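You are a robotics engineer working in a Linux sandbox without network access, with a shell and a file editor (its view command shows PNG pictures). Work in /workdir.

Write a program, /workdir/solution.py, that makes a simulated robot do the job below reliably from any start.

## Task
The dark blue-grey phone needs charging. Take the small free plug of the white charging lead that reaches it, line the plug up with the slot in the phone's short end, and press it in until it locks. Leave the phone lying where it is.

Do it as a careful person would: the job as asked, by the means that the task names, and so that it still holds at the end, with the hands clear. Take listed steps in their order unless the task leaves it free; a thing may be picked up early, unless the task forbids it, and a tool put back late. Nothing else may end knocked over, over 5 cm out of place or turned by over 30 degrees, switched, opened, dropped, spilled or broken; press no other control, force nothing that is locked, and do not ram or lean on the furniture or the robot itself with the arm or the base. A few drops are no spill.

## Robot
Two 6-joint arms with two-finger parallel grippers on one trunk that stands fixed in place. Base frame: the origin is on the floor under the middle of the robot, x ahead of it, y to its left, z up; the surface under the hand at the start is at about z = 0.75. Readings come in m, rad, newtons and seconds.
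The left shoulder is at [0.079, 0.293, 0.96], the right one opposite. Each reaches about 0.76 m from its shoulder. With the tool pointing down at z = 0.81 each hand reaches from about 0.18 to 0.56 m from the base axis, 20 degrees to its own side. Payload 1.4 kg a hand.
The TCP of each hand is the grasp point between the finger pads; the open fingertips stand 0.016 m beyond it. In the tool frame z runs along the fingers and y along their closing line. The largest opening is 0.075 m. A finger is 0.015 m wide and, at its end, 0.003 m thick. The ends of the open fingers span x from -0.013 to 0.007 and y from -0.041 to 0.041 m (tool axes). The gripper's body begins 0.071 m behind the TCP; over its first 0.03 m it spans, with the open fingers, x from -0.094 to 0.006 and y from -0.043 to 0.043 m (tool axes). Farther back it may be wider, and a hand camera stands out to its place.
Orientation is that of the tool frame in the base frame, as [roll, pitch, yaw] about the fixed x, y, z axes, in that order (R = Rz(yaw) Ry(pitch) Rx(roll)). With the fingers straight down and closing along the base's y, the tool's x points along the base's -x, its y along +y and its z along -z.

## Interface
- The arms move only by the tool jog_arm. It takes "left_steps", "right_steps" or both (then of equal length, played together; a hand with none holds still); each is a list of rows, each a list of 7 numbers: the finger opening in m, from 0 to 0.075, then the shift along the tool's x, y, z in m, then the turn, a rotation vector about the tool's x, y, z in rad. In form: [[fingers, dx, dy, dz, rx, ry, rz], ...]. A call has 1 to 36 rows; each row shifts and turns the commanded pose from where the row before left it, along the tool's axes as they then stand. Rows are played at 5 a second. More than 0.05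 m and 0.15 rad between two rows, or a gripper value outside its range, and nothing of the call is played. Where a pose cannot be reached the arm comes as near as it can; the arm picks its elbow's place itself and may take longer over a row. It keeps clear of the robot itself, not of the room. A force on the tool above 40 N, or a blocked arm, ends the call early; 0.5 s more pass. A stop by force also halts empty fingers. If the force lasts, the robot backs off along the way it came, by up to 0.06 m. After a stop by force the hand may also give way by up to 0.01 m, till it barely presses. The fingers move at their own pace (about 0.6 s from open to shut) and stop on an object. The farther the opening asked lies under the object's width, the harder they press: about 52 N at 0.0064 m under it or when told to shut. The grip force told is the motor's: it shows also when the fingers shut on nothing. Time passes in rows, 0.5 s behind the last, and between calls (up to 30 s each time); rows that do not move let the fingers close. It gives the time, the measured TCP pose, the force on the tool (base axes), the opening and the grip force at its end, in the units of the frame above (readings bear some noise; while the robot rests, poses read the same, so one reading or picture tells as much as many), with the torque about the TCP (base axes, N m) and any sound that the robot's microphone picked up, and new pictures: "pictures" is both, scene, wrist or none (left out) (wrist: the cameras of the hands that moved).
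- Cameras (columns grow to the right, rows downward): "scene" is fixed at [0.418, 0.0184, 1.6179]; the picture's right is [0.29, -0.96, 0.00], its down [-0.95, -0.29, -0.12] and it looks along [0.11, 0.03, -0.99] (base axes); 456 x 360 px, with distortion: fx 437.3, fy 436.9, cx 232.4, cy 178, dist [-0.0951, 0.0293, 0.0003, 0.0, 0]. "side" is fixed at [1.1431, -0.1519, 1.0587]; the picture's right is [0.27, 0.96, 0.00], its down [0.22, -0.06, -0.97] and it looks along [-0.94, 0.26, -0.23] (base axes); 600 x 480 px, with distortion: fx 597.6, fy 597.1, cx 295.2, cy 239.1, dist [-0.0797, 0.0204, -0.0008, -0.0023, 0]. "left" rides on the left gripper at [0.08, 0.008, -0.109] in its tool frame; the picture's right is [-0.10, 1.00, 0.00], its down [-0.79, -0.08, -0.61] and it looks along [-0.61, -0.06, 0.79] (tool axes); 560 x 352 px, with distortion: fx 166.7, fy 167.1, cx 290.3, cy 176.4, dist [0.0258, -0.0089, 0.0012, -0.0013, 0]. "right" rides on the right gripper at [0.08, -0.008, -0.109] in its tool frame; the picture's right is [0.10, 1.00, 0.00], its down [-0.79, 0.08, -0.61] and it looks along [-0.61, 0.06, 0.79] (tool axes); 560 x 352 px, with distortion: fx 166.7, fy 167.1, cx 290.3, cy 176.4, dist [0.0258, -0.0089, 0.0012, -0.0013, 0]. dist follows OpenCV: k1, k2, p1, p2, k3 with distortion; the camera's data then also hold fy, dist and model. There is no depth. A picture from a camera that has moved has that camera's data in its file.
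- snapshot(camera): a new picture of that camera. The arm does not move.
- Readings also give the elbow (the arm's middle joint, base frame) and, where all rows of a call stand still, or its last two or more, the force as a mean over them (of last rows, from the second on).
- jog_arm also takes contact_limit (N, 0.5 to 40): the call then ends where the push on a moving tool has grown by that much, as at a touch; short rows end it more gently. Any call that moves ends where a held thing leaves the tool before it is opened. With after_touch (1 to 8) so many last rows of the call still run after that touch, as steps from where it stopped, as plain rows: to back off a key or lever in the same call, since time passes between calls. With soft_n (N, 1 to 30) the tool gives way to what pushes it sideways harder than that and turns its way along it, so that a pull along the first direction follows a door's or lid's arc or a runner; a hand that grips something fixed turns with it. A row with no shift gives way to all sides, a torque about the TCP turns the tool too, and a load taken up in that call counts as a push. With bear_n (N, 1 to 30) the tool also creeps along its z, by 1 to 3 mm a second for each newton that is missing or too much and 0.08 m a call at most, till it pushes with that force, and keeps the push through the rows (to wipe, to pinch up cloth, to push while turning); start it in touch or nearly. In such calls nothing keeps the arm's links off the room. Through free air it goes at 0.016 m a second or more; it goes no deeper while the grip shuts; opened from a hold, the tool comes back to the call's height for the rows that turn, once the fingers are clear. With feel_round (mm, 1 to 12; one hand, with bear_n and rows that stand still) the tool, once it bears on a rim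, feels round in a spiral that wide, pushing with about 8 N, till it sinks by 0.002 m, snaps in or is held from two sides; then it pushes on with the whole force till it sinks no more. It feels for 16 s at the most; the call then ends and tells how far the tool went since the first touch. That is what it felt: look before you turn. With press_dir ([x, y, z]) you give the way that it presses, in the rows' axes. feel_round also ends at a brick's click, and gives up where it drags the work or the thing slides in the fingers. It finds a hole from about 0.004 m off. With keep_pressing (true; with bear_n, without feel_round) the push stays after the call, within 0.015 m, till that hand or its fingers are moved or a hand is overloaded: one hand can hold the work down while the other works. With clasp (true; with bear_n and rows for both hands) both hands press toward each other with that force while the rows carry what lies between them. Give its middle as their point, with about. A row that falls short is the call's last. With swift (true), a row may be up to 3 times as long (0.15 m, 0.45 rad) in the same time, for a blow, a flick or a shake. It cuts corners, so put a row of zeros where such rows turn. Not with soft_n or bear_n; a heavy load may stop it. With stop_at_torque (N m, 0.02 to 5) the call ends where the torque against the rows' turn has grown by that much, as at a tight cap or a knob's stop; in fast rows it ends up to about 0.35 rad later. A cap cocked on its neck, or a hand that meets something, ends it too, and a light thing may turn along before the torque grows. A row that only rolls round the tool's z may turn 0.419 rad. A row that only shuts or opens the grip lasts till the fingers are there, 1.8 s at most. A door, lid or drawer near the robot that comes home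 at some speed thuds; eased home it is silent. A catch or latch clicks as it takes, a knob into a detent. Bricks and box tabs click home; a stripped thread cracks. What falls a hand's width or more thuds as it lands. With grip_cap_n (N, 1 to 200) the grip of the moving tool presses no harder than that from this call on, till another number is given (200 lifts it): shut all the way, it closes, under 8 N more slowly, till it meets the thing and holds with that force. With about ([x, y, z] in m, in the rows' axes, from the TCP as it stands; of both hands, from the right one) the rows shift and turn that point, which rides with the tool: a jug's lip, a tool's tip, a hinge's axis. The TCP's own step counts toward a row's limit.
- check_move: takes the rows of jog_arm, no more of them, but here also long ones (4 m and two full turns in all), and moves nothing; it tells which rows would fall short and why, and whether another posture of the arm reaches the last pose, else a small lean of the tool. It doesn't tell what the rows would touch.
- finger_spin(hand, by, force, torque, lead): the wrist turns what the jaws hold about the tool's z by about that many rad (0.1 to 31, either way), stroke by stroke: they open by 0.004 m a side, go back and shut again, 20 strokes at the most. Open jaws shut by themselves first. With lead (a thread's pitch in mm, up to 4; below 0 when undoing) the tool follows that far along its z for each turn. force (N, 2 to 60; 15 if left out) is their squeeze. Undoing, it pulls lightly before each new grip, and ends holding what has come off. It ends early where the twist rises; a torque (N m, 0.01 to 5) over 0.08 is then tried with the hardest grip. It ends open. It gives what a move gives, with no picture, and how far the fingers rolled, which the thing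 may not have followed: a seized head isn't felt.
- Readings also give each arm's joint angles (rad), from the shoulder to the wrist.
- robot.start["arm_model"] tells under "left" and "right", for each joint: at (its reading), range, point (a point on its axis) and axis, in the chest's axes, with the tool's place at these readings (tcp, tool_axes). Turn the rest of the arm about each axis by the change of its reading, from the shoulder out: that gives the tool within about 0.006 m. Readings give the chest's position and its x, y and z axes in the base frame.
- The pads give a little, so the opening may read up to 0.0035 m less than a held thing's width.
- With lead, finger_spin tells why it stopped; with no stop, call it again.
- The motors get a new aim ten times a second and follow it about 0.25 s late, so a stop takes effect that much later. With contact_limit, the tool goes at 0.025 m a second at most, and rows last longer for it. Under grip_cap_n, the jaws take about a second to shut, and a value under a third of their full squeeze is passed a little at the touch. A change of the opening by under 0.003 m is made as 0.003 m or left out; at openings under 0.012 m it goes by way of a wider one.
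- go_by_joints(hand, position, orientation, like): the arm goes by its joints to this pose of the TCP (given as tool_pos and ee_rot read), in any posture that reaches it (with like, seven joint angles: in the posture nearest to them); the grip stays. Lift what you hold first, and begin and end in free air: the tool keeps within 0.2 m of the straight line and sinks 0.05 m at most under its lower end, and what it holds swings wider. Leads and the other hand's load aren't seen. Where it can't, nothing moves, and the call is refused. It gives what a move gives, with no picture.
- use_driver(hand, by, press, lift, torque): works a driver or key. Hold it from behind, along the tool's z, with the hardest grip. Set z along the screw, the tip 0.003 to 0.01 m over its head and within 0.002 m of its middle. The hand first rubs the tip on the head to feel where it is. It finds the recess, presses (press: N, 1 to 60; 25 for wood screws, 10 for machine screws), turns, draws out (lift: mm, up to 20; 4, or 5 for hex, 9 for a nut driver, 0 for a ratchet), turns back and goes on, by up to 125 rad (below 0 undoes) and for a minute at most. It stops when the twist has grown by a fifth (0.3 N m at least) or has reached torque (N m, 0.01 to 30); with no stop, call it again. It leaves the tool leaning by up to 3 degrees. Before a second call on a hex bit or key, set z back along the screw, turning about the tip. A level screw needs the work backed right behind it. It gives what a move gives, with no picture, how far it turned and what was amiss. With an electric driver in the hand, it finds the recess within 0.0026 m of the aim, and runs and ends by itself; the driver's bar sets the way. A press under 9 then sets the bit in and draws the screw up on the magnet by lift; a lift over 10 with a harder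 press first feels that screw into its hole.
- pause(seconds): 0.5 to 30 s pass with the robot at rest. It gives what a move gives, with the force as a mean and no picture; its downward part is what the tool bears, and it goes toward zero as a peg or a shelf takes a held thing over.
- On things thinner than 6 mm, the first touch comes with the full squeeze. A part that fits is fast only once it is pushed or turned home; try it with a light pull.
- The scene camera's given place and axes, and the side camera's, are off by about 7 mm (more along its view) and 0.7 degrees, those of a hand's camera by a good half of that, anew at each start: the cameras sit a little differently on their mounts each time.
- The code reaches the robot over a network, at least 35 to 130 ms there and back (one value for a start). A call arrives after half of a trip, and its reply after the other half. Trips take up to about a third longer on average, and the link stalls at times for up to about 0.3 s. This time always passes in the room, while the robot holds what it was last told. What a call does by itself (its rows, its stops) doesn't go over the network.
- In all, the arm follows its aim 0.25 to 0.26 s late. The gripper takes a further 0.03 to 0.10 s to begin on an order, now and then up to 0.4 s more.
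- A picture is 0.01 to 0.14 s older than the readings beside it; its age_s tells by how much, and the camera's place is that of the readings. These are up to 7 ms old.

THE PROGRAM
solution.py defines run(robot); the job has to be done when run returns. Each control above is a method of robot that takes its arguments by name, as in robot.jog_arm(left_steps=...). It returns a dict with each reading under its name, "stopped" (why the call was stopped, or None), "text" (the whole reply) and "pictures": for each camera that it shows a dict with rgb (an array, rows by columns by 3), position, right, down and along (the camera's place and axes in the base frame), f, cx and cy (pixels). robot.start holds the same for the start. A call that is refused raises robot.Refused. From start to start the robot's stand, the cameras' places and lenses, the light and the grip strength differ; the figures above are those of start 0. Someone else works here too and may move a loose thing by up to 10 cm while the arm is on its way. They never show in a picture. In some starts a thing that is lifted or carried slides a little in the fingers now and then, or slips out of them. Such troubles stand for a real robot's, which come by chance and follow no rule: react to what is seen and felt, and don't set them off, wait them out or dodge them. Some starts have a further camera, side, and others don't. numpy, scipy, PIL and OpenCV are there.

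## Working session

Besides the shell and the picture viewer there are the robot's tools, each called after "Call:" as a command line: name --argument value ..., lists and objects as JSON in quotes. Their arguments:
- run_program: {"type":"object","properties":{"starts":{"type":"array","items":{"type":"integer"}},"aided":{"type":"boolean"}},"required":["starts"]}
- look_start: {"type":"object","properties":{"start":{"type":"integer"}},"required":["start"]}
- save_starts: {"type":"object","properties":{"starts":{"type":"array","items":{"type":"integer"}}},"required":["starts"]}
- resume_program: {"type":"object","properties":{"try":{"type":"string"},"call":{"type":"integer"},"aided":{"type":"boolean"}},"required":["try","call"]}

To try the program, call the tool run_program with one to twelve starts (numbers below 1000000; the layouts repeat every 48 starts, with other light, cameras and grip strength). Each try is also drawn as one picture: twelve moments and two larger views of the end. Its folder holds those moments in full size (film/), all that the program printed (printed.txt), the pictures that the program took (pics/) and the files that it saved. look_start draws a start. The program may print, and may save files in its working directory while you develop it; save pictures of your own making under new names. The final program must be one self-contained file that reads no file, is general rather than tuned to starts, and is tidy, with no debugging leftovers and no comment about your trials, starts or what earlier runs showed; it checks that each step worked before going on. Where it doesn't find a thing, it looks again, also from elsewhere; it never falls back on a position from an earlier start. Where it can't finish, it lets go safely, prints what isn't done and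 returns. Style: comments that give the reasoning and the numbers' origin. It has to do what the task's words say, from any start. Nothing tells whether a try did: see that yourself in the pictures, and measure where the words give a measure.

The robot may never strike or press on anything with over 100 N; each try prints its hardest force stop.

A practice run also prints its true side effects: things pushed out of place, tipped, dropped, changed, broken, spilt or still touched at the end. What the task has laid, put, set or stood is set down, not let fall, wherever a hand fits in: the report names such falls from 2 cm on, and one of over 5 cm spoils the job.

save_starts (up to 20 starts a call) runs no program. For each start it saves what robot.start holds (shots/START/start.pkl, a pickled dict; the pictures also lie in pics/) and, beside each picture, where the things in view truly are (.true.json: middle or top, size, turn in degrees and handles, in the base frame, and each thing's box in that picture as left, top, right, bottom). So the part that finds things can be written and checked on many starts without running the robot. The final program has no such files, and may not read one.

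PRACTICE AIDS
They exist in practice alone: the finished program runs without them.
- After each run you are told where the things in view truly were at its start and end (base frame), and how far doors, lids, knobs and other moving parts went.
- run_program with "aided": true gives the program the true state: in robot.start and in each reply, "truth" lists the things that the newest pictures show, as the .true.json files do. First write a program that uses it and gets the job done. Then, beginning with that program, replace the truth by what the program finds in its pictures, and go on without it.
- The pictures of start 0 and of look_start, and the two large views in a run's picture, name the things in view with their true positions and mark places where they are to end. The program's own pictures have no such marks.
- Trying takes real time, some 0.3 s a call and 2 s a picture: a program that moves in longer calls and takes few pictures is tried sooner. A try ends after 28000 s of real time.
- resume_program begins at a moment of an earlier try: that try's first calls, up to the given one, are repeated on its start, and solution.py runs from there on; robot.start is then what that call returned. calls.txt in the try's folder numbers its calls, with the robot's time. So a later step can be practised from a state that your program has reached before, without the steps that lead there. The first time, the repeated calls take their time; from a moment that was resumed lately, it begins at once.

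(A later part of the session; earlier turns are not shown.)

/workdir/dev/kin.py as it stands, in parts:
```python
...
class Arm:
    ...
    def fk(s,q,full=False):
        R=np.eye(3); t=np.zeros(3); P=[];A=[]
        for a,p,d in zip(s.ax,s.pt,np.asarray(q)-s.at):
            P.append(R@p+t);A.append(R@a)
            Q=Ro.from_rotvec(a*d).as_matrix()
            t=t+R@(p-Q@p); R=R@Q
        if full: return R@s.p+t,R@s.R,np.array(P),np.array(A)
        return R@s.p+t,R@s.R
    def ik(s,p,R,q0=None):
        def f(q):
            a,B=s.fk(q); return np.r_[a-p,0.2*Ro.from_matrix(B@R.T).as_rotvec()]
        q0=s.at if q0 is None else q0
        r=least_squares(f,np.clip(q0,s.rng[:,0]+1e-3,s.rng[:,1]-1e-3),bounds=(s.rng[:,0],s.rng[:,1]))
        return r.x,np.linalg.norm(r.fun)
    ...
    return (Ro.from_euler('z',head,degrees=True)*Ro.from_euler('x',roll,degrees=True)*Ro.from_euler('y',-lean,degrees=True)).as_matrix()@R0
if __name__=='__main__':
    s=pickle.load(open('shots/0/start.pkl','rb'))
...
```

View /workdir/view/a.png

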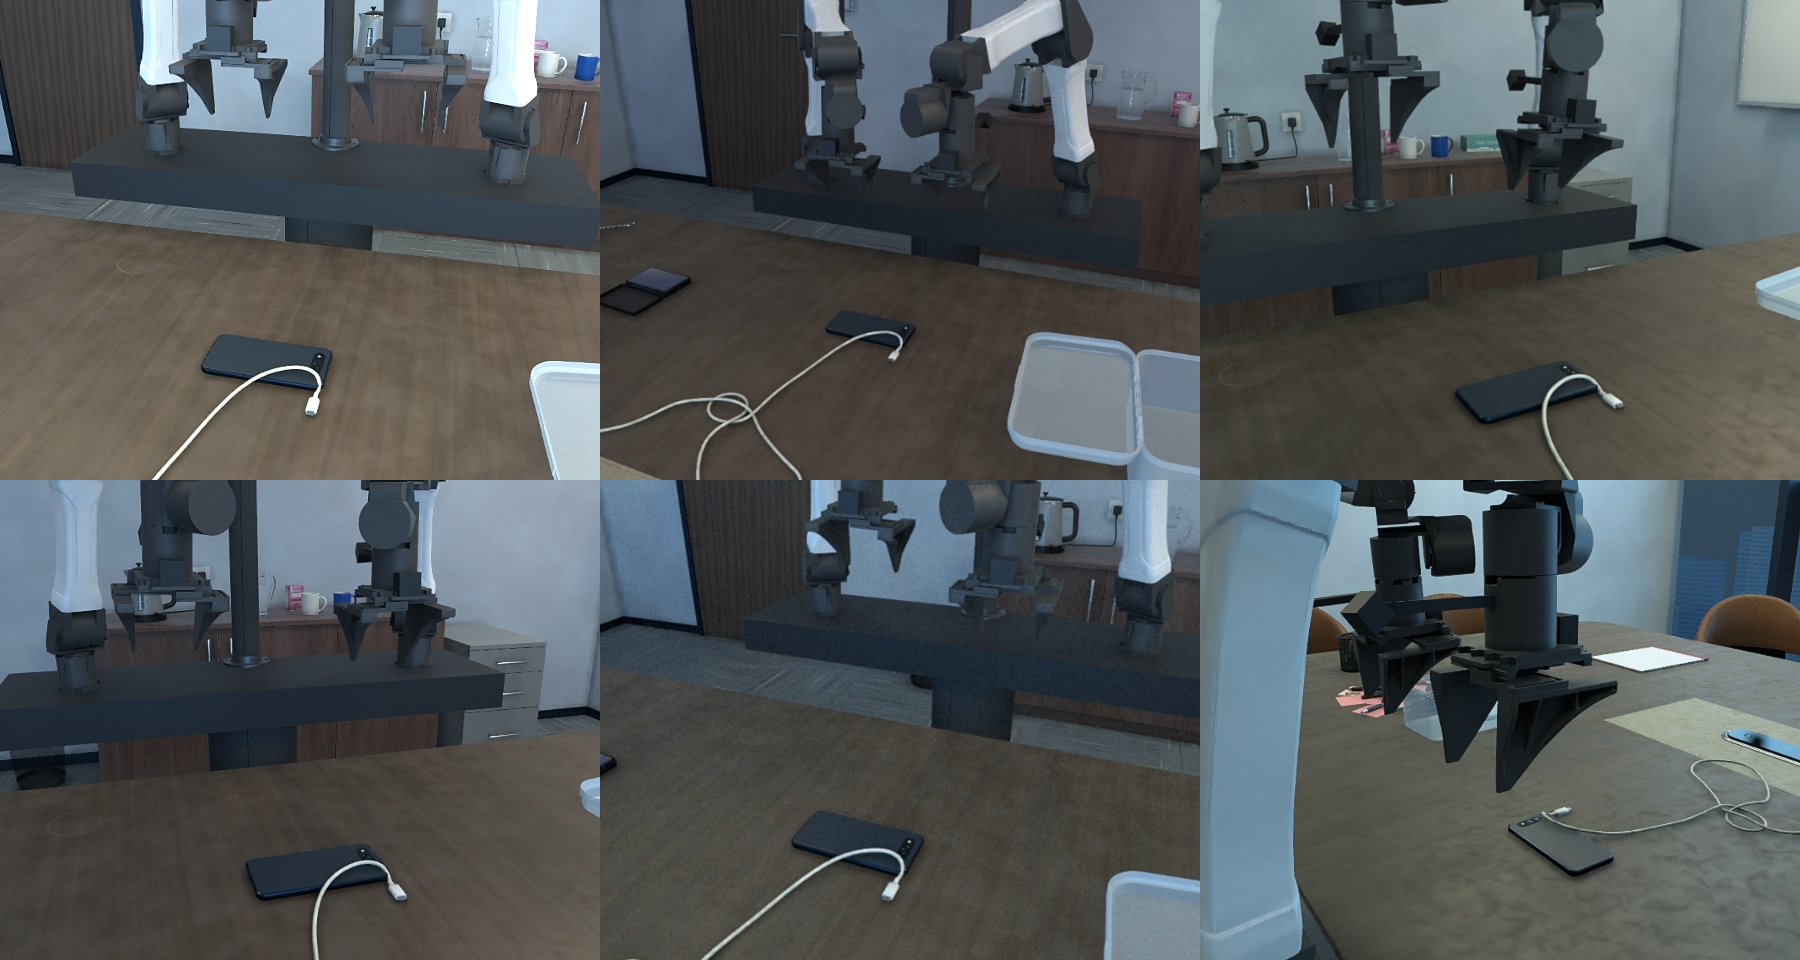

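```bash
cd /workdir; cat > dev/lib0.py <<'E'
import numpy as np, pickle, cv2, time
from scipy.spatial.transform import Rotation as Ro
np.set_printoptions(precision=4,suppress=True,linewidth=200)
def tool(head,lean,roll=0):
    R0=np.diag([-1.,1,-1])
    return (Ro.from_euler('z',head,degrees=True)*Ro.from_euler('x',roll,degrees=True)*Ro.from_euler('y',-lean,degrees=True)).as_matrix()@R0
def rv(R): return Ro.from_matrix(R).as_rotvec()
class Bot:
    def __init__(s,robot):
        s.r=robot; s.last=robot.start; s.log=[('start',None,robot.start)]
        s.cmd={h:s.pose(h) for h in ('left','right')}
        s.w={h:robot.start[h+'_width'] for h in ('left','right')}
    def pose(s,h):
        return np.array(s.last[h+'_tool_pos']),Ro.from_euler('xyz',s.last[h+'_ee_rot']).as_matrix()
    def call(s,name,**k):
        r=getattr(s.r,name)(**k); s.log.append((name,k,r))
        if 'left_tool_pos' in r: s.last=r
        return r
    def rows(s,h,p,R,w,n):
        p0,R0=s.cmd[h]; d=rv(R0.T@R); out=[]
        for i in range(n):
            Ri=R0@Ro.from_rotvec(d*i/n).as_matrix()
            out.append([w,*(Ri.T@(p-p0)/n),*(d/n)])
        return out
    def move(s,v=0.03,hold=0,**k):
        T={h:k.pop(h) for h in ('left','right') if h in k}
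        n=1
        for h,(p,R,w) in T.items():
            n=max(n,int(np.ceil(np.linalg.norm(p-s.cmd[h][0])/v)),int(np.ceil(np.linalg.norm(rv(s.cmd[h][1].T@R))/0.12)))
        for h,(p,R,w) in T.items():
            k[h+'_steps']=[[float(x) for x in r] for r in s.rows(h,np.array(p),R,w,n)+[[w,0,0,0,0,0,0]]*hold]
            s.cmd[h]=(np.array(p,float),R); s.w[h]=w
        r=s.call('jog_arm',**k)
        for h in T: s.rep(h)
        if r['stopped']: print('   STOP',r['stopped'])
        return r
    def rep(s,h):
        p,R=s.pose(h); r=s.last
        print(len(s.log)-1,h[0],'t',r['t'],'p',p,'err',((p-s.cmd[h][0])*1e3).round(1),np.degrees(rv(R@s.cmd[h][1].T)).round(1),'F',r[h+'_wrist_force'],'w',r[h+'_width'],r[h+'_grip_force'])
    def save(s): pickle.dump(s.log,open('log.pkl','wb'))
def truth(r,name):
    for t in r.get('truth',[]):
        if t['name']==name: return t
E
cat > dev/e1.py <<'E'
def run(robot):
    b=Bot(robot)
    print(robot.start.get('truth'))
    ph=np.array(truth(robot.start,'phone')['centre']); pl=np.array(truth(robot.start,'phone lead plug')['centre'])
    try:
        r=b.move(left=(pl+[-.02,0,.12],tool(0,35),.05),pictures='wrist'); print(r['text'])
        b.move(left=(pl+[-.01,0,.06],tool(0,35),.05),pictures='wrist')
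        b.move(left=(pl+[-.01,0,.04],tool(0,35),.03),pictures='both')
        b.move(left=(pl+[-.01,0,.04],tool(0,35),.03),hold=5)
        b.move(left=(pl+[-.1,.1,.14],tool(0,35),.03))
        port=ph+[0,-.073,0]
        b.move(right=(port+[0,-.04,.12],tool(90,30),.075),pictures='wrist')
        b.move(right=(port+[0,-.02,.06],tool(90,35),.05),pictures='wrist')
        b.move(right=(port+[0,-.0,.04],tool(90,40),.05),pictures='both')
        b.move(right=(port+[0,-.02,.04],tool(90,40),.012),pictures='wrist')
        for d in ([.001,0,0],[.001,0,0],[.002,0,0],[.002,0,0],[-.002,0,0],[-.002,0,0],[-.002,0,0],[0,0,.002],[0,0,.002],[0,0,.002],[0,0,-.002],[0,0,-.002],[0,0,-.002],[0,.002,0],[0,.002,0],[0,.002,0]):
            b.move(right=(b.cmd['right'][0]+d,tool(90,40),.012))
        r=b.call('snapshot',camera='side'); print(r['text'], r.keys())
    finally: b.save()
E
cat dev/lib0.py dev/e1.py > solution.py
```

```text
(no output)
```

Call:
run_program --starts '[9]' --aided true

```text
start 9: the program ran to its end; ended at 29 s after 26 calls; force stops 0; side effects: none; picture: runs/004_start9/film.png
truly, at the start (base frame, m): phone lead plug middle [0.59, 0.08, 0.753], turned -90.0 degrees; phone middle [0.53, 0.013, 0.754], turned -180.0 degrees; ink pad middle [0.534, -0.447, 0.757], turned -94.0 degrees
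truly, at the end (base frame, m): phone lead plug middle [0.59, 0.08, 0.753], turned -90.0 degrees; phone middle [0.53, 0.013, 0.754], turned -180.0 degrees; storage box lid middle [0.687, 0.366, 0.827], turned to 182.3 degrees (shut 0.0, open 182.0); phone lead middle [0.853, -0.147, 0.755]; ink pad lid middle [0.61, -0.453, 0.753], turned to 179.5 degrees (shut 0.0, open 180.0); storage box middle [0.678, 0.511, 0.798], turned -87.0 degrees; rubber stamp middle [0.75, -0.43, 0.789], turned -82.0 degrees
truly, parts that move: storage box lid turns from 0 (shut) to 182 (open) degrees: 182.3 at the start, 182.3 to 182.3 on the way, 182.3 at the end; ink pad lid turns from 0 (shut) to 180 (open) degrees: 179.5 at the start, 179.5 to 179.5 on the way, 179.5 at the end
-0.7, 1.7] w 0.0299 0.1
4 l t 7.2 p [0.5814 0.077  0.8012] err [ 1.4 -3.   8.2] [-0.3 -0.6 -0. ] F [0.4, -0.3, 1.3] w 0.0299 0.1
5 l t 9.0 p [0.4939 0.1792 0.8927] err [ 3.9 -0.8 -0.3] [-0.  -0.3  0.4] F [5.8, -2.2, -0.4] w 0.0299 0.1
6 r t 12.5 p [ 0.5277 -0.0988  0.8766] err [-2.3  1.2  2.6] [-0.1 -0.4 -0. ] F [-13.1, -3.0, -0.8] w 0.0751 0.0
7 r t 13.7 p [ 0.5335 -0.0813  0.8216] err [ 3.5 -1.3  7.6] [-0.1 -1.3  0.1] F [-1.8, -1.8, 1.6] w 0.0499 0.1
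8 r t 14.6 p [ 0.5332 -0.0622  0.8017] err [ 3.2 -2.2  7.7] [-0.3 -1.  -0. ] F [2.8, -0.3, 2.0] w 0.0499 0.0
9 r t 15.9 p [ 0.5276 -0.0801  0.7894] err [-2.4 -0.1 -4.6] [-0.6  0.3 -0.2] F [4.4, 0.8, -1.1] w 0.0119 0.1
10 r t 16.7 p [ 0.5275 -0.0808  0.7889] err [-3.5 -0.8 -5.1] [-0.7  0.5 -0.1] F [-4.4, -0.7, -0.4] w 0.0119 0.0
11 r t 17.6 p [ 0.5305 -0.0804  0.7925] err [-1.5 -0.4 -1.5] [-0.5  0.  -0.1] F [-2.8, -0.1, -0.9] w 0.0119 0.1
12 r t 18.4 p [ 0.5315 -0.0802  0.7943] err [-2.5 -0.2  0.3] [-0.5 -0.2 -0.1] F [-5.2, 0.0, 0.8] w 0.0119 0.1
13 r t 19.2 p [ 0.535  -0.0796  0.7985] err [-1.   0.4  4.5] [-0.4 -0.6 -0.1] F [-5.5, -0.6, 0.1] w 0.0119 0.1
14 r t 20.0 p [ 0.5352 -0.0794  0.7988] err [1.2 0.6 4.8] [-0.3 -0.7 -0.2] F [1.8, 0.3, 1.7] w 0.0119 0.0
15 r t 20.8 p [ 0.5328 -0.08    0.7957] err [0.8 0.  1.7] [-0.5 -0.2 -0.1] F [2.0, -0.1, 0.5] w 0.0119 0.1
16 r t 21.6 p [ 0.5291 -0.081   0.7911] err [-0.9 -1.  -2.9] [-0.6  0.3 -0.1] F [3.6, 0.8, 0.1] w 0.0119 0.1
17 r t 22.5 p [ 0.5292 -0.0812  0.7911] err [-0.8 -1.2 -4.9] [-0.6  0.3 -0.1] F [1.8, 1.0, -0.1] w 0.0119 0.1
18 r t 23.3 p [ 0.529  -0.0806  0.7915] err [-1.  -0.6 -6.5] [-0.6  0.3 -0. ] F [6.3, 0.2, -1.0] w 0.0119 0.0
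19 r t 24.1 p [ 0.5277 -0.0809  0.7915] err [-2.3 -0.9 -8.5] [-0.7  0.6 -0.1] F [0.3, 0.8, -0.9] w 0.0119 0.1
20 r t 24.9 p [ 0.5269 -0.0811  0.7912] err [-3.1 -1.1 -6.8] [-0.8  0.8 -0.1] F [1.9, 0.1, -1.4] w 0.0119 0.1
21 r t 25.7 p [ 0.5279 -0.0814  0.7912] err [-2.1 -1.4 -4.8] [-0.7  0.6 -0.1] F [-0.6, 0.2, -0.3] w 0.0119 0.1
22 r t 26.5 p [ 0.5293 -0.0805  0.7915] err [-0.7 -0.5 -2.5] [-0.6  0.2 -0.1] F [0.5, 0.5, 0.2] w 0.0119 0.0
23 r t 27.4 p [ 0.5289 -0.0797  0.7915] err [-1.1 -1.7 -2.5] [-0.6  0.2 -0.1] F [0.7, 0.7, -0.1] w 0.0119 0.1
24 r t 28.2 p [ 0.5289 -0.0787  0.7917] err [-1.1 -2.7 -2.3] [-0.5  0.1 -0.1] F [1.7, 0.1, -1.1] w 0.0119 0.0
25 r t 29.0 p [ 0.5287 -0.0777  0.7916] err [-1.3 -3.7 -2.4] [-0.5  0.2  0. ] F [0.0, -0.7, -0.3] w 0.0119 0.0
taken dict_keys(['stopped', 'text', 'taken', 'truth', 'pictures'])
```

```bash
cd /workdir; ls runs/ runs/004_start9 runs/004_start9/pics; head -c 2500 runs/004_start9/printed.txt; head -5 runs/004_start9/calls.txt | cut -c1-300
cat > dev/sheet.py <<'E'
import sys,cv2,numpy as np,glob
def sheet(files,out,cols=3,scale=1,crop=None):
    T=[]
    for f in files:
        im=cv2.imread(f) if isinstance(f,str) else f
        if crop: im=im[crop[1]:crop[3],crop[0]:crop[2]]
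        im=cv2.resize(im,None,fx=scale,fy=scale,interpolation=cv2.INTER_CUBIC if scale>1 else cv2.INTER_AREA)
        if isinstance(f,str): cv2.putText(im,f.split('/')[-1][:-4],(3,15),0,.5,(0,255,255),1)
        T.append(im)
    h=max(t.shape[0] for t in T); w=max(t.shape[1] for t in T)
    T=[cv2.copyMakeBorder(t,0,h-t.shape[0],0,w-t.shape[1],0) for t in T]
    while len(T)%cols: T.append(T[0]*0)
    cv2.imwrite(out,np.vstack([np.hstack(T[i:i+cols]) for i in range(0,len(T),cols)]))
if __name__=='__main__':
    import argparse
    a=argparse.ArgumentParser(); a.add_argument('f',nargs='+'); a.add_argument('-c',type=int,default=3); a.add_argument('-s',type=float,default=1); a.add_argument('-x',type=int,nargs=4); a.add_argument('-o',default='/workdir/view/a.png')
    a=a.parse_args(); sheet(a.f,a.o,a.c,a.s,a.x)
E
python3 dev/sheet.py $(ls runs/004_start9/pics/*.png | grep -v 000_)
```

```text
runs/:
004_start9

runs/004_start9:
calls.txt
film
film.png
log.pkl
pics
printed.txt
solution.py

runs/004_start9/pics:
000_left.json
000_left.png
000_right.json
000_right.png
000_scene.json
000_scene.png
000_side.json
000_side.png
001_left.json
001_left.png
002_left.json
002_left.png
003_left.json
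003_left.png
003_scene.json
003_scene.png
006_right.json
006_right.png
008_right.json
008_right.png
009_right.json
009_right.png
009_scene.json
009_scene.png
010_right.json
010_right.png
029_side.json
029_side.png
[{'name': 'phone lead plug', 'centre': [0.59, 0.08, 0.753], 'size': [0.012, 0.006, 0.033], 'yaw': -90.0, 'tilt': 90, 'foot_top_z': [0.75, 0.756]}, {'name': 'phone', 'centre': [0.53, 0.013, 0.754], 'size': [0.072, 0.009, 0.146], 'yaw': -180.0, 'tilt': 90, 'foot_top_z': [0.75, 0.759]}, {'name': 'ink pad', 'centre': [0.534, -0.447, 0.757], 'size': [0.11, 0.072, 0.014], 'yaw': -94.0, 'tilt': 0, 'foot_top_z': [0.75, 0.764]}]
1 l t 2.8 p [0.5666 0.0787 0.8764] err [-3.4 -1.3  3.4] [-0.3  0.5 -0.3] F [-4.5, 2.5, -0.3] w 0.0499 0.0
t: 2.8
left_tool_pos: [0.5666, 0.0787, 0.8764]
left_ee_rot: [-3.136, 0.602, 3.14]
left_wrist_force: [-4.5, 2.5, -0.3]
left_moment: [0.0, 0.13, -0.04]
left_width: 0.0499
left_grip_force: 0.0
left_joint angles: [0.456, 0.813, 0.0, 1.159, 0.614, 1.817, 0.382]
left_elbow: [0.25, 0.207, 1.141]
right_tool_pos: [0.3147, -0.1077, 0.9507]
right_ee_rot: [3.131, 0.0, -3.14]
right_wrist_force: [0.0, -0.2, -0.1]
right_moment: [-0.03, 0.02, -0.01]
right_width: 0.0751
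right_grip_force: 0.0
right_joint angles: [0.567, 0.318, 0.0, 1.571, 1.248, 1.562, 0.565]
right_elbow: [0.1459, -0.245, 1.2109]
left joints allow a turn about the tool's z of: [2.443, -1.571]
chest position: [-0.0002, 0.0, 0.9601]
chest axes: [[1.0, 0.0, 0.0], [0.0, 1.0, 0.0], [0.0, 0.0, 1.0]]
2 l t 4.0 p [0.5802 0.0777 0.8227] err [ 0.2 -2.3  9.7] [-0.4 -0.6 -0.1] F [-0.2, 0.8, 1.6] w 0.0499 0.0
3 l t 5.3 p [0.5814 0.077  0.8014] err [ 1.4 -3.   8.4] [-0.4 -0.6 -0.1] F [0.0, -0.7, 1.7] w 0.0299 0.1
4 l t 7.2 p [0.5814 0.077  0.8012] err [ 1.4 -3.   8.2] [-0.3 -0.6 -0. ] F [0.4, -0.3, 1.3] w 0.0299 0.1
5 l t 9.0 p [0.4939 0.1792 0.8927] err [ 3.9 -0.8 -0.3] [-0.  -0.3  0.4] F [5.8, -2.2, -0.4] w 0.0299 0.1
6 r t 12.5 p [ 0.5277 -0.0988  0.8766] err [-2.3  1.2  2.6] [-0.1 -0.4 -0. ] F [-13.1, -3.0, -0.8] w 0.0751 0.0
7 r t 13.7 p [ 0.5335 -0.0813  0.8216] err [ 3.5 -1.3  7.6] [-0.1 -1.3  0.1] F [-1.8, -1.8, 1.6] w 0.0499 0.1
8 r t 14.6 p [ 0.5332 -0.0622  0.8017] err [ 3.2 -2.2  7.7] [-0.3 -1.  -0. ] F [2.8, -0.3, 2.0] w 0.0499 0.0
9 r t 15.9 p [ 0.5276 -0.0801  0.7894] err [-2.4 -0.1 -4.6] [-0.6  0.3 -0.2] F [4.4, 0.8, -1.1] w 0.0119 0.1
10 r t 16.7 p [ 0.5275 -0.0808  0.7889] err [-3.5 -0.8 -5.1] [-0.7  0.5 -0.1] F [-4.4, -0.7, -0.4] w 0.0119 0.0
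11 r t 17.6 p [ 0.5305 -0.0804  0.7925] err [-1.5 -0.4 -1.5] [-0.5  0.  -0.1] F [-2.8, -0.1, -0.9] w 0.0119 0.1
12 r t 18.4 p [ 0.5315 -0.0802  0.7943] err [-2.5 -0.2  0.3] [-0.5 -0.2 -0.1] F [-5.2, 0.0, 0.8] w 0.0119 0.1
13 r t 19.2 p [ 0.535 1 2.8 s jog_arm
2 4.0 s jog_arm
3 5.3 s jog_arm
4 7.2 s jog_arm
5 9.0 s jog_arm
```

View /workdir/view/a.png

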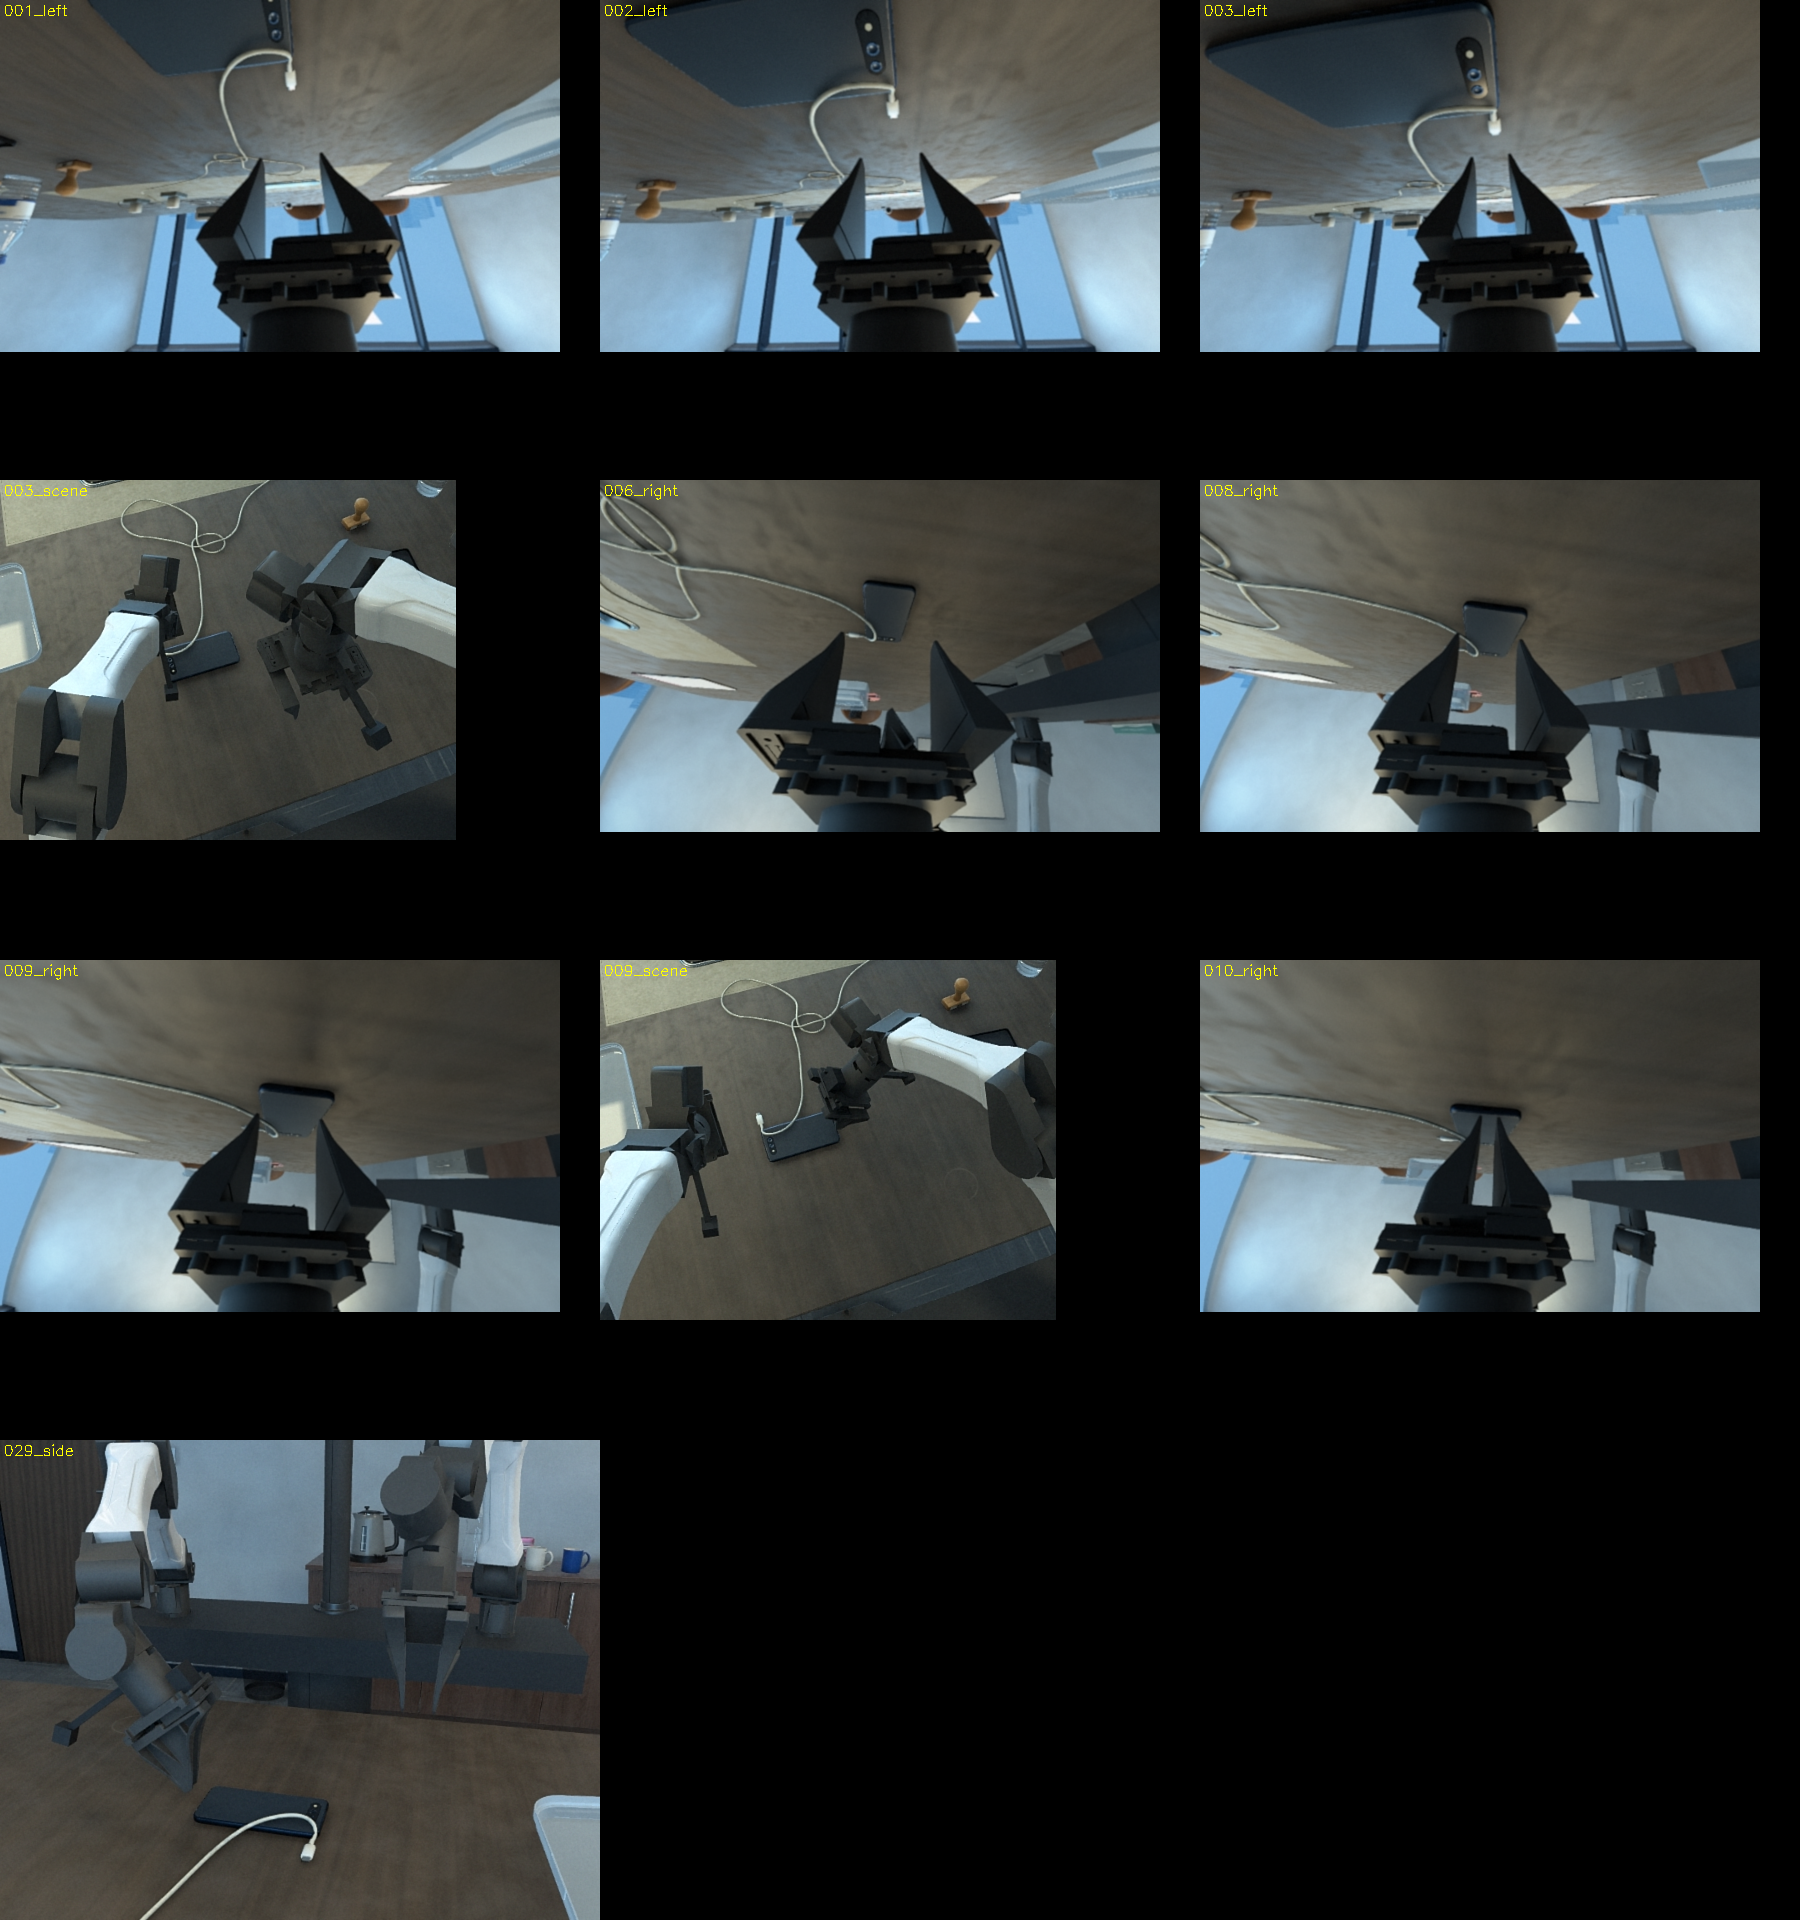

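```bash
cd /workdir; python3 - <<'E'
import cv2,numpy as np,sys,pickle
sys.path.insert(0,'dev')
from sheet import sheet
def g(f,x,y,w=110,h=60):
    im=cv2.imread('runs/004_start9/pics/'+f)[y:y+h,x:x+w]
    return (255*(im/255.)**0.55).astype(np.uint8)
sheet([g('009_right.png',240,110),g('010_right.png',235,125),g('003_left.png',230,85),g('002_left.png',230,70)],'view/a.png',2,7)
from kin import *
np.set_printoptions(precision=1,suppress=True,linewidth=200)
log=pickle.load(open('runs/004_start9/log.pkl','rb'))
s=log[0][2]
for h in ('left','right'):
    A=Arm(s,h); p=np.array(s[h+'_tool_pos']);R=Ro.from_euler('xyz',s[h+'_ee_rot']).as_matrix()
    for i,(n,k,r) in enumerate(log[1:],1):
        if h+'_steps' not in k: continue
        for row in k[h+'_steps']:
            p=p+R@row[1:4]; R=R@Ro.from_rotvec(row[4:]).as_matrix()
        q=np.array(r[h+'_joint angles'])[A.k]
        pm=np.array(r[h+'_tool_pos']);Rm=Ro.from_euler('xyz',r[h+'_ee_rot']).as_matrix()
        qc,e=A.ik(p,R,q); qm,e=A.ik(pm,Rm,q)
        print(i,h[0],'fk err mm',(A.fk(q)[0]-pm)*1e3,'q',q*1e3,'q-qc',(q-qc)*1e3,'qm-q',(qm-q)*1e3)
E
```

```text
1 l fk err mm [-0.1  0.3 -0.1] q [ 456.  813. 1159.  614. 1817.  382.] q-qc [  1.9 -10.2   1.8  14.4  -8.1   1.7] qm-q [ 0.3  1.1 -2.5  1.8 -0.1  0.5]
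2 l fk err mm [-0.4 -0.2  0.3] q [ 449.  911. 1206.  449. 1819.  375.] q-qc [  3.5 -21.5   3.2   6.3  -1.5   2.2] qm-q [-0.4  2.4 -3.3  1.4  0.8  0.4]
3 l fk err mm [ 0.  -0.1  0.8] q [ 449.  949. 1222.  394. 1820.  375.] q-qc [  3.5 -15.1  -5.1   7.1  -0.5   2.2] qm-q [-0.2  2.4 -1.6  0.9 -0.1  0.6]
4 l fk err mm [-0.3  0.1  0.7] q [ 449.  949. 1223.  394. 1820.  375.] q-qc [  3.5 -15.1  -4.1   7.1  -0.5   2.2] qm-q [ 0.4  3.5 -4.1  2.1  2.1  1.3]
5 l fk err mm [-0.2 -0.1 -0.3] q [ 314.  374. 1805.  372. 1754.  265.] q-qc [  0.9  12.2 -13.1  -2.    5.7   5.8] qm-q [-0.6 -0.4 -0.1 -0.7 -0.9 -0.9]
6 r fk err mm [-0.1 -0.1  0.1] q [  323.   895.   955.  1103.  1080. -1201.] q-qc [  4.7 -23.3  32.3 -18.9   4.    6.3] qm-q [ 0.4  1.7 -2.9  2.   0.8 -0.9]
7 r fk err mm [-0.1  0.4  0.7] q [  328.   942.  1108.   850.  1005. -1182.] q-qc [ -1.2 -19.2   3.2  -3.    7.9  -6.2] qm-q [-0.7  1.3  0.3 -0.9  0.2 -0. ]
8 r fk err mm [-0.5  0.4  0.4] q [  339.   974.  1157.   726.   930. -1143.] q-qc [ -1.9 -17.6  -0.5   7.    9.9  -5.8] qm-q [-1.1  1.8 -1.9  0.3 -0.5 -0.6]
9 r fk err mm [-0.2  0.1 -0.5] q [  307.   976.  1203.   724.   920. -1178.] q-qc [ 4.4  4.2  9.6 -7.4  9.8  5.9] qm-q [-0.4 -2.3  2.8 -2.7 -0.2  0.2]
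10 r fk err mm [ 0.  -0.2 -0.1] q [  305.   976.  1203.   726.   920. -1180.] q-qc [ 3.  -0.1 17.9 -9.8  9.9  4.6] qm-q [ 0.5  1.4 -3.2  3.3  0.1 -1.3]
11 r fk err mm [-0.2  0.2 -0.1] q [  305.   976.  1189.   733.   920. -1182.] q-qc [ 3.6 -4.4 12.3 -7.3 10.1  3.4] qm-q [-0.7  0.7 -1.7  1.4 -0.5 -0. ]
12 r fk err mm [-0.2  0.3 -0.1] q [  305.   976.  1182.   738.   920. -1182.] q-qc [  4.8 -13.2  22.2 -11.4  10.3   4.9] qm-q [-0.6 -0.8  1.  -0.9  0.5  0.5]
13 r fk err mm [-0.1  0.3  0.3] q [  304.   976.  1164.   747.   920. -1182.] q-qc [  5.  -22.1  21.5 -11.7  10.6   6.3] qm-q [-0.4  1.2 -1.4  1.7  0.5 -1.5]
14 r fk err mm [0.2 0.3 0.1] q [  304.   976.  1164.   745.   920. -1182.] q-qc [  3.8 -13.2   4.2  -4.4  10.3   4.9] qm-q [-0.6 -0.7  1.8 -0.8 -0.6  0.4]
15 r fk err mm [-0.   0.1  0.2] q [  304.   976.  1175.   742.   920. -1182.] q-qc [ 2.6 -4.4 -1.7  1.7 10.1  3.4] qm-q [ 0.1  1.7 -2.8  2.7  0.7 -0.9]
16 r fk err mm [-0.1 -0.1 -0.1] q [  304.   976.  1194.   733.   920. -1182.] q-qc [1.4 4.2 0.6 1.6 9.8 1.9] qm-q [ 0.1  1.7 -3.6  3.2 -0.3  0.2]
17 r fk err mm [-0.2  0.1 -0.1] q [  304.   976.  1194.   733.   920. -1182.] q-qc [ 1.4  7.4  2.9 -3.9  9.8  1.9] qm-q [-0.3  1.9 -4.1  3.8 -0.4 -0.4]
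18 r fk err mm [-0.6 -0.2 -0.5] q [  305.   976.  1194.   735.   920. -1182.] q-qc [ 2.4 10.6  5.3 -7.4  9.8  1.9] qm-q [-0.4  1.8 -5.4  3.5 -1.5 -1.4]
19 r fk err mm [-0.1 -0.1  0.3] q [  305.   974.  1194.   740.   920. -1182.] q-qc [ 2.4 11.7  7.7 -8.   9.8  1.9] qm-q [ 0.   1.5 -1.7  0.6 -0.5 -0.1]
20 r fk err mm [-0.2 -0.2  0.4] q [  305.   974.  1194.   744.   920. -1182.] q-qc [2.4 8.6 5.3 1.6 9.8 1.9] qm-q [ 0.3  2.4 -3.   1.3  0.2 -0.1]
21 r fk err mm [-0.4 -0.2 -0.4] q [  304.   976.  1194.   740.   920. -1182.] q-qc [1.4 7.4 2.9 3.1 9.8 1.9] qm-q [-0.  -0.1 -1.1 -0.3 -0.6 -0.1]
22 r fk err mm [-0.5 -0.2 -0.5] q [  305.   976.  1194.   733.   920. -1182.] q-qc [2.4 4.2 0.6 1.6 9.8 1.9] qm-q [ 0.1  1.3 -4.5  2.9  0.3  0.3]
23 r fk err mm [-0.1  0.1 -0.4] q [  307.   976.  1194.   731.   920. -1182.] q-qc [ 0.5  2.4  3.8  1.1  8.8 -2.9] qm-q [-0.  -0.8 -0.4  0.6  1.   1.6]
24 r fk err mm [-0.1  0.2  0.4] q [  309.   974.  1194.   730.   920. -1180.] q-qc [-1.3 -1.4  7.1  1.5  7.9 -5.6] qm-q [-0.5 -0.1  2.2 -3.3  0.   2.2]
25 r fk err mm [-0.7  0.1  0.1] q [  311.   974.  1196.   728.   920. -1176.] q-qc [-3.2 -3.3 12.5  0.9  6.9 -6.3] qm-q [-0.7  2.3 -3.9  1.4 -0.3 -1. ]
```

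View /workdir/view/a.png

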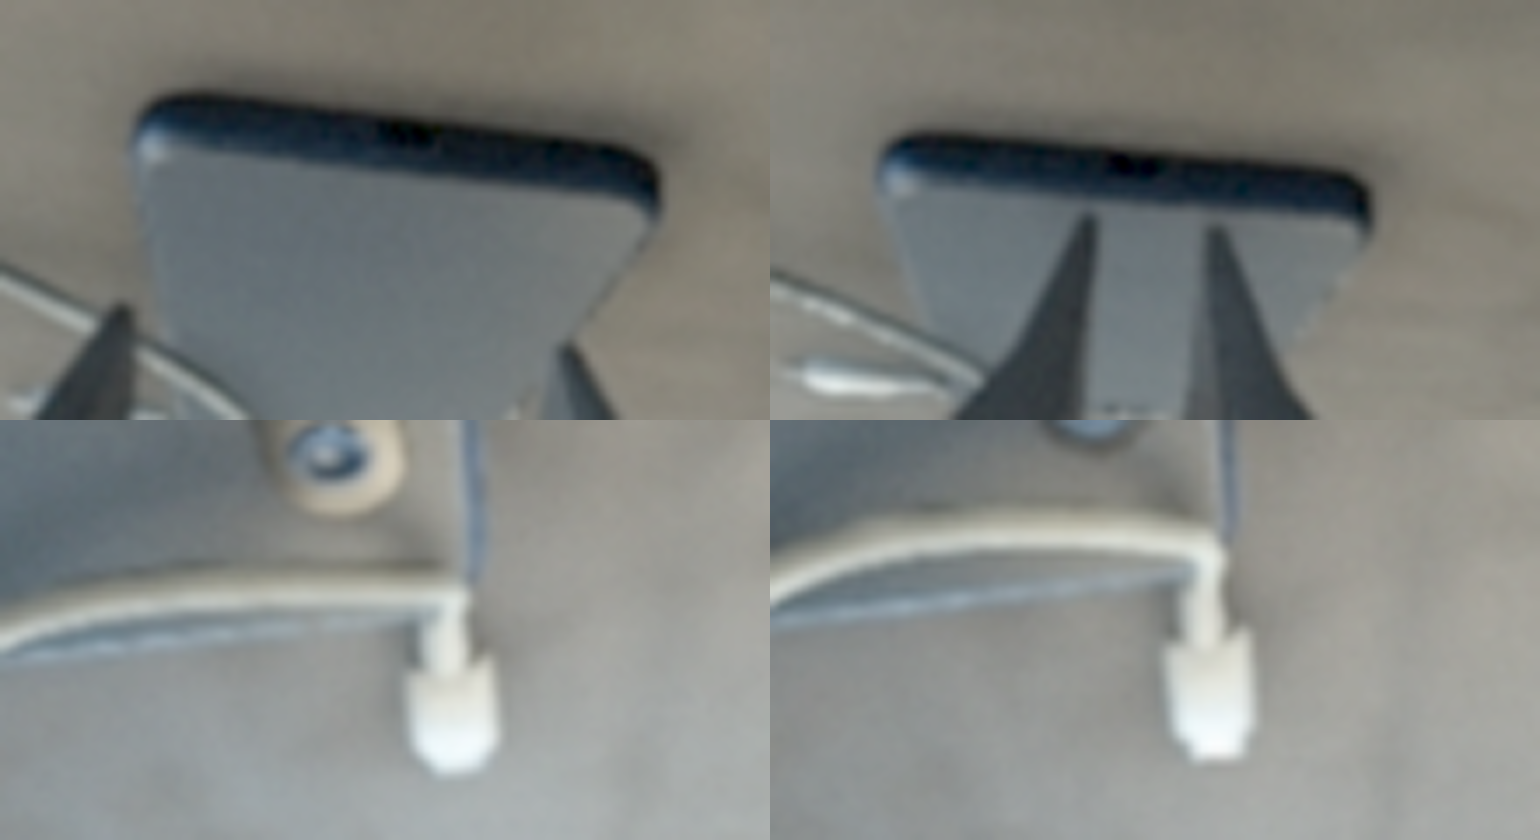

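```bash
cd /workdir; cat > dev/viz.py <<'E'
import cv2,numpy as np,pickle,sys
from scipy.spatial.transform import Rotation as Ro
sys.path.insert(0,'/workdir/dev')
from sheet import sheet
def proj(c,P,R=None,t=None):
    R=np.array([c['right'],c['down'],c['along']]) if R is None else R
    t=c['position'] if t is None else t
    X=(np.atleast_2d(P)-t)@R.T
    x,y=X[:,0]/X[:,2],X[:,1]/X[:,2]; r=x*x+y*y; k1,k2,p1,p2,k3=c['dist']
    s=1+k1*r+k2*r*r+k3*r**3
    return np.c_[c['f']*(x*s+2*p1*x*y+p2*(r+2*x*x))+c['cx'],c['fy']*(y*s+p1*(r+2*y*y)+2*p2*x*y)+c['cy']]
def box(c,sz,yaw=0):
    E=[]
    R=Ro.from_euler('z',yaw,degrees=True).as_matrix()
    for a in range(3):
        for s1 in(-1,1):
            for s2 in(-1,1):
                p=np.zeros((12,3)); p[:,a]=np.linspace(-1,1,12); p[:,(a+1)%3]=s1; p[:,(a+2)%3]=s2
                E.append((p*np.array(sz)/2)@R.T+c)
    return E
def draw(c,curves,sc=3,crop=None,gamma=.6,R=None,t=None,col=(0,255,0),im=None):
    x0,y0,x1,y1=crop or (0,0,c['rgb'].shape[1],c['rgb'].shape[0])
    if im is None:
        im=(255*(c['rgb'][y0:y1,x0:x1,::-1]/255.)**gamma).astype(np.uint8)
        im=cv2.resize(im,None,fx=sc,fy=sc,interpolation=cv2.INTER_CUBIC)
    for e in curves:
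        u=((proj(c,e,R,t)-[x0,y0]+.5)*sc-.5)
        cv2.polylines(im,[np.clip(u*16,-1e6,1e6).astype(np.int32)],False,col,1,cv2.LINE_AA,4)
    return im
E
python3 - <<'E'
import sys; sys.path.insert(0,'dev')
from viz import *
log=pickle.load(open('runs/004_start9/log.pkl','rb'))
C=box([.53,.013,.7543],[.072,.146,.0086])+box([.59,.08,.753],[.033,.012,.006])
T=[]
for i,cam,crop in [(1,'left',(100,0,380,190)),(3,'left',(60,0,340,190)),(6,'right',(160,50,440,240)),(9,'right',(160,50,440,240))]:
    T.append(draw(log[i][2]['pictures'][cam],C,3,crop))
sheet(T,'view/a.png',2)
E
```

```text
(no output)
```

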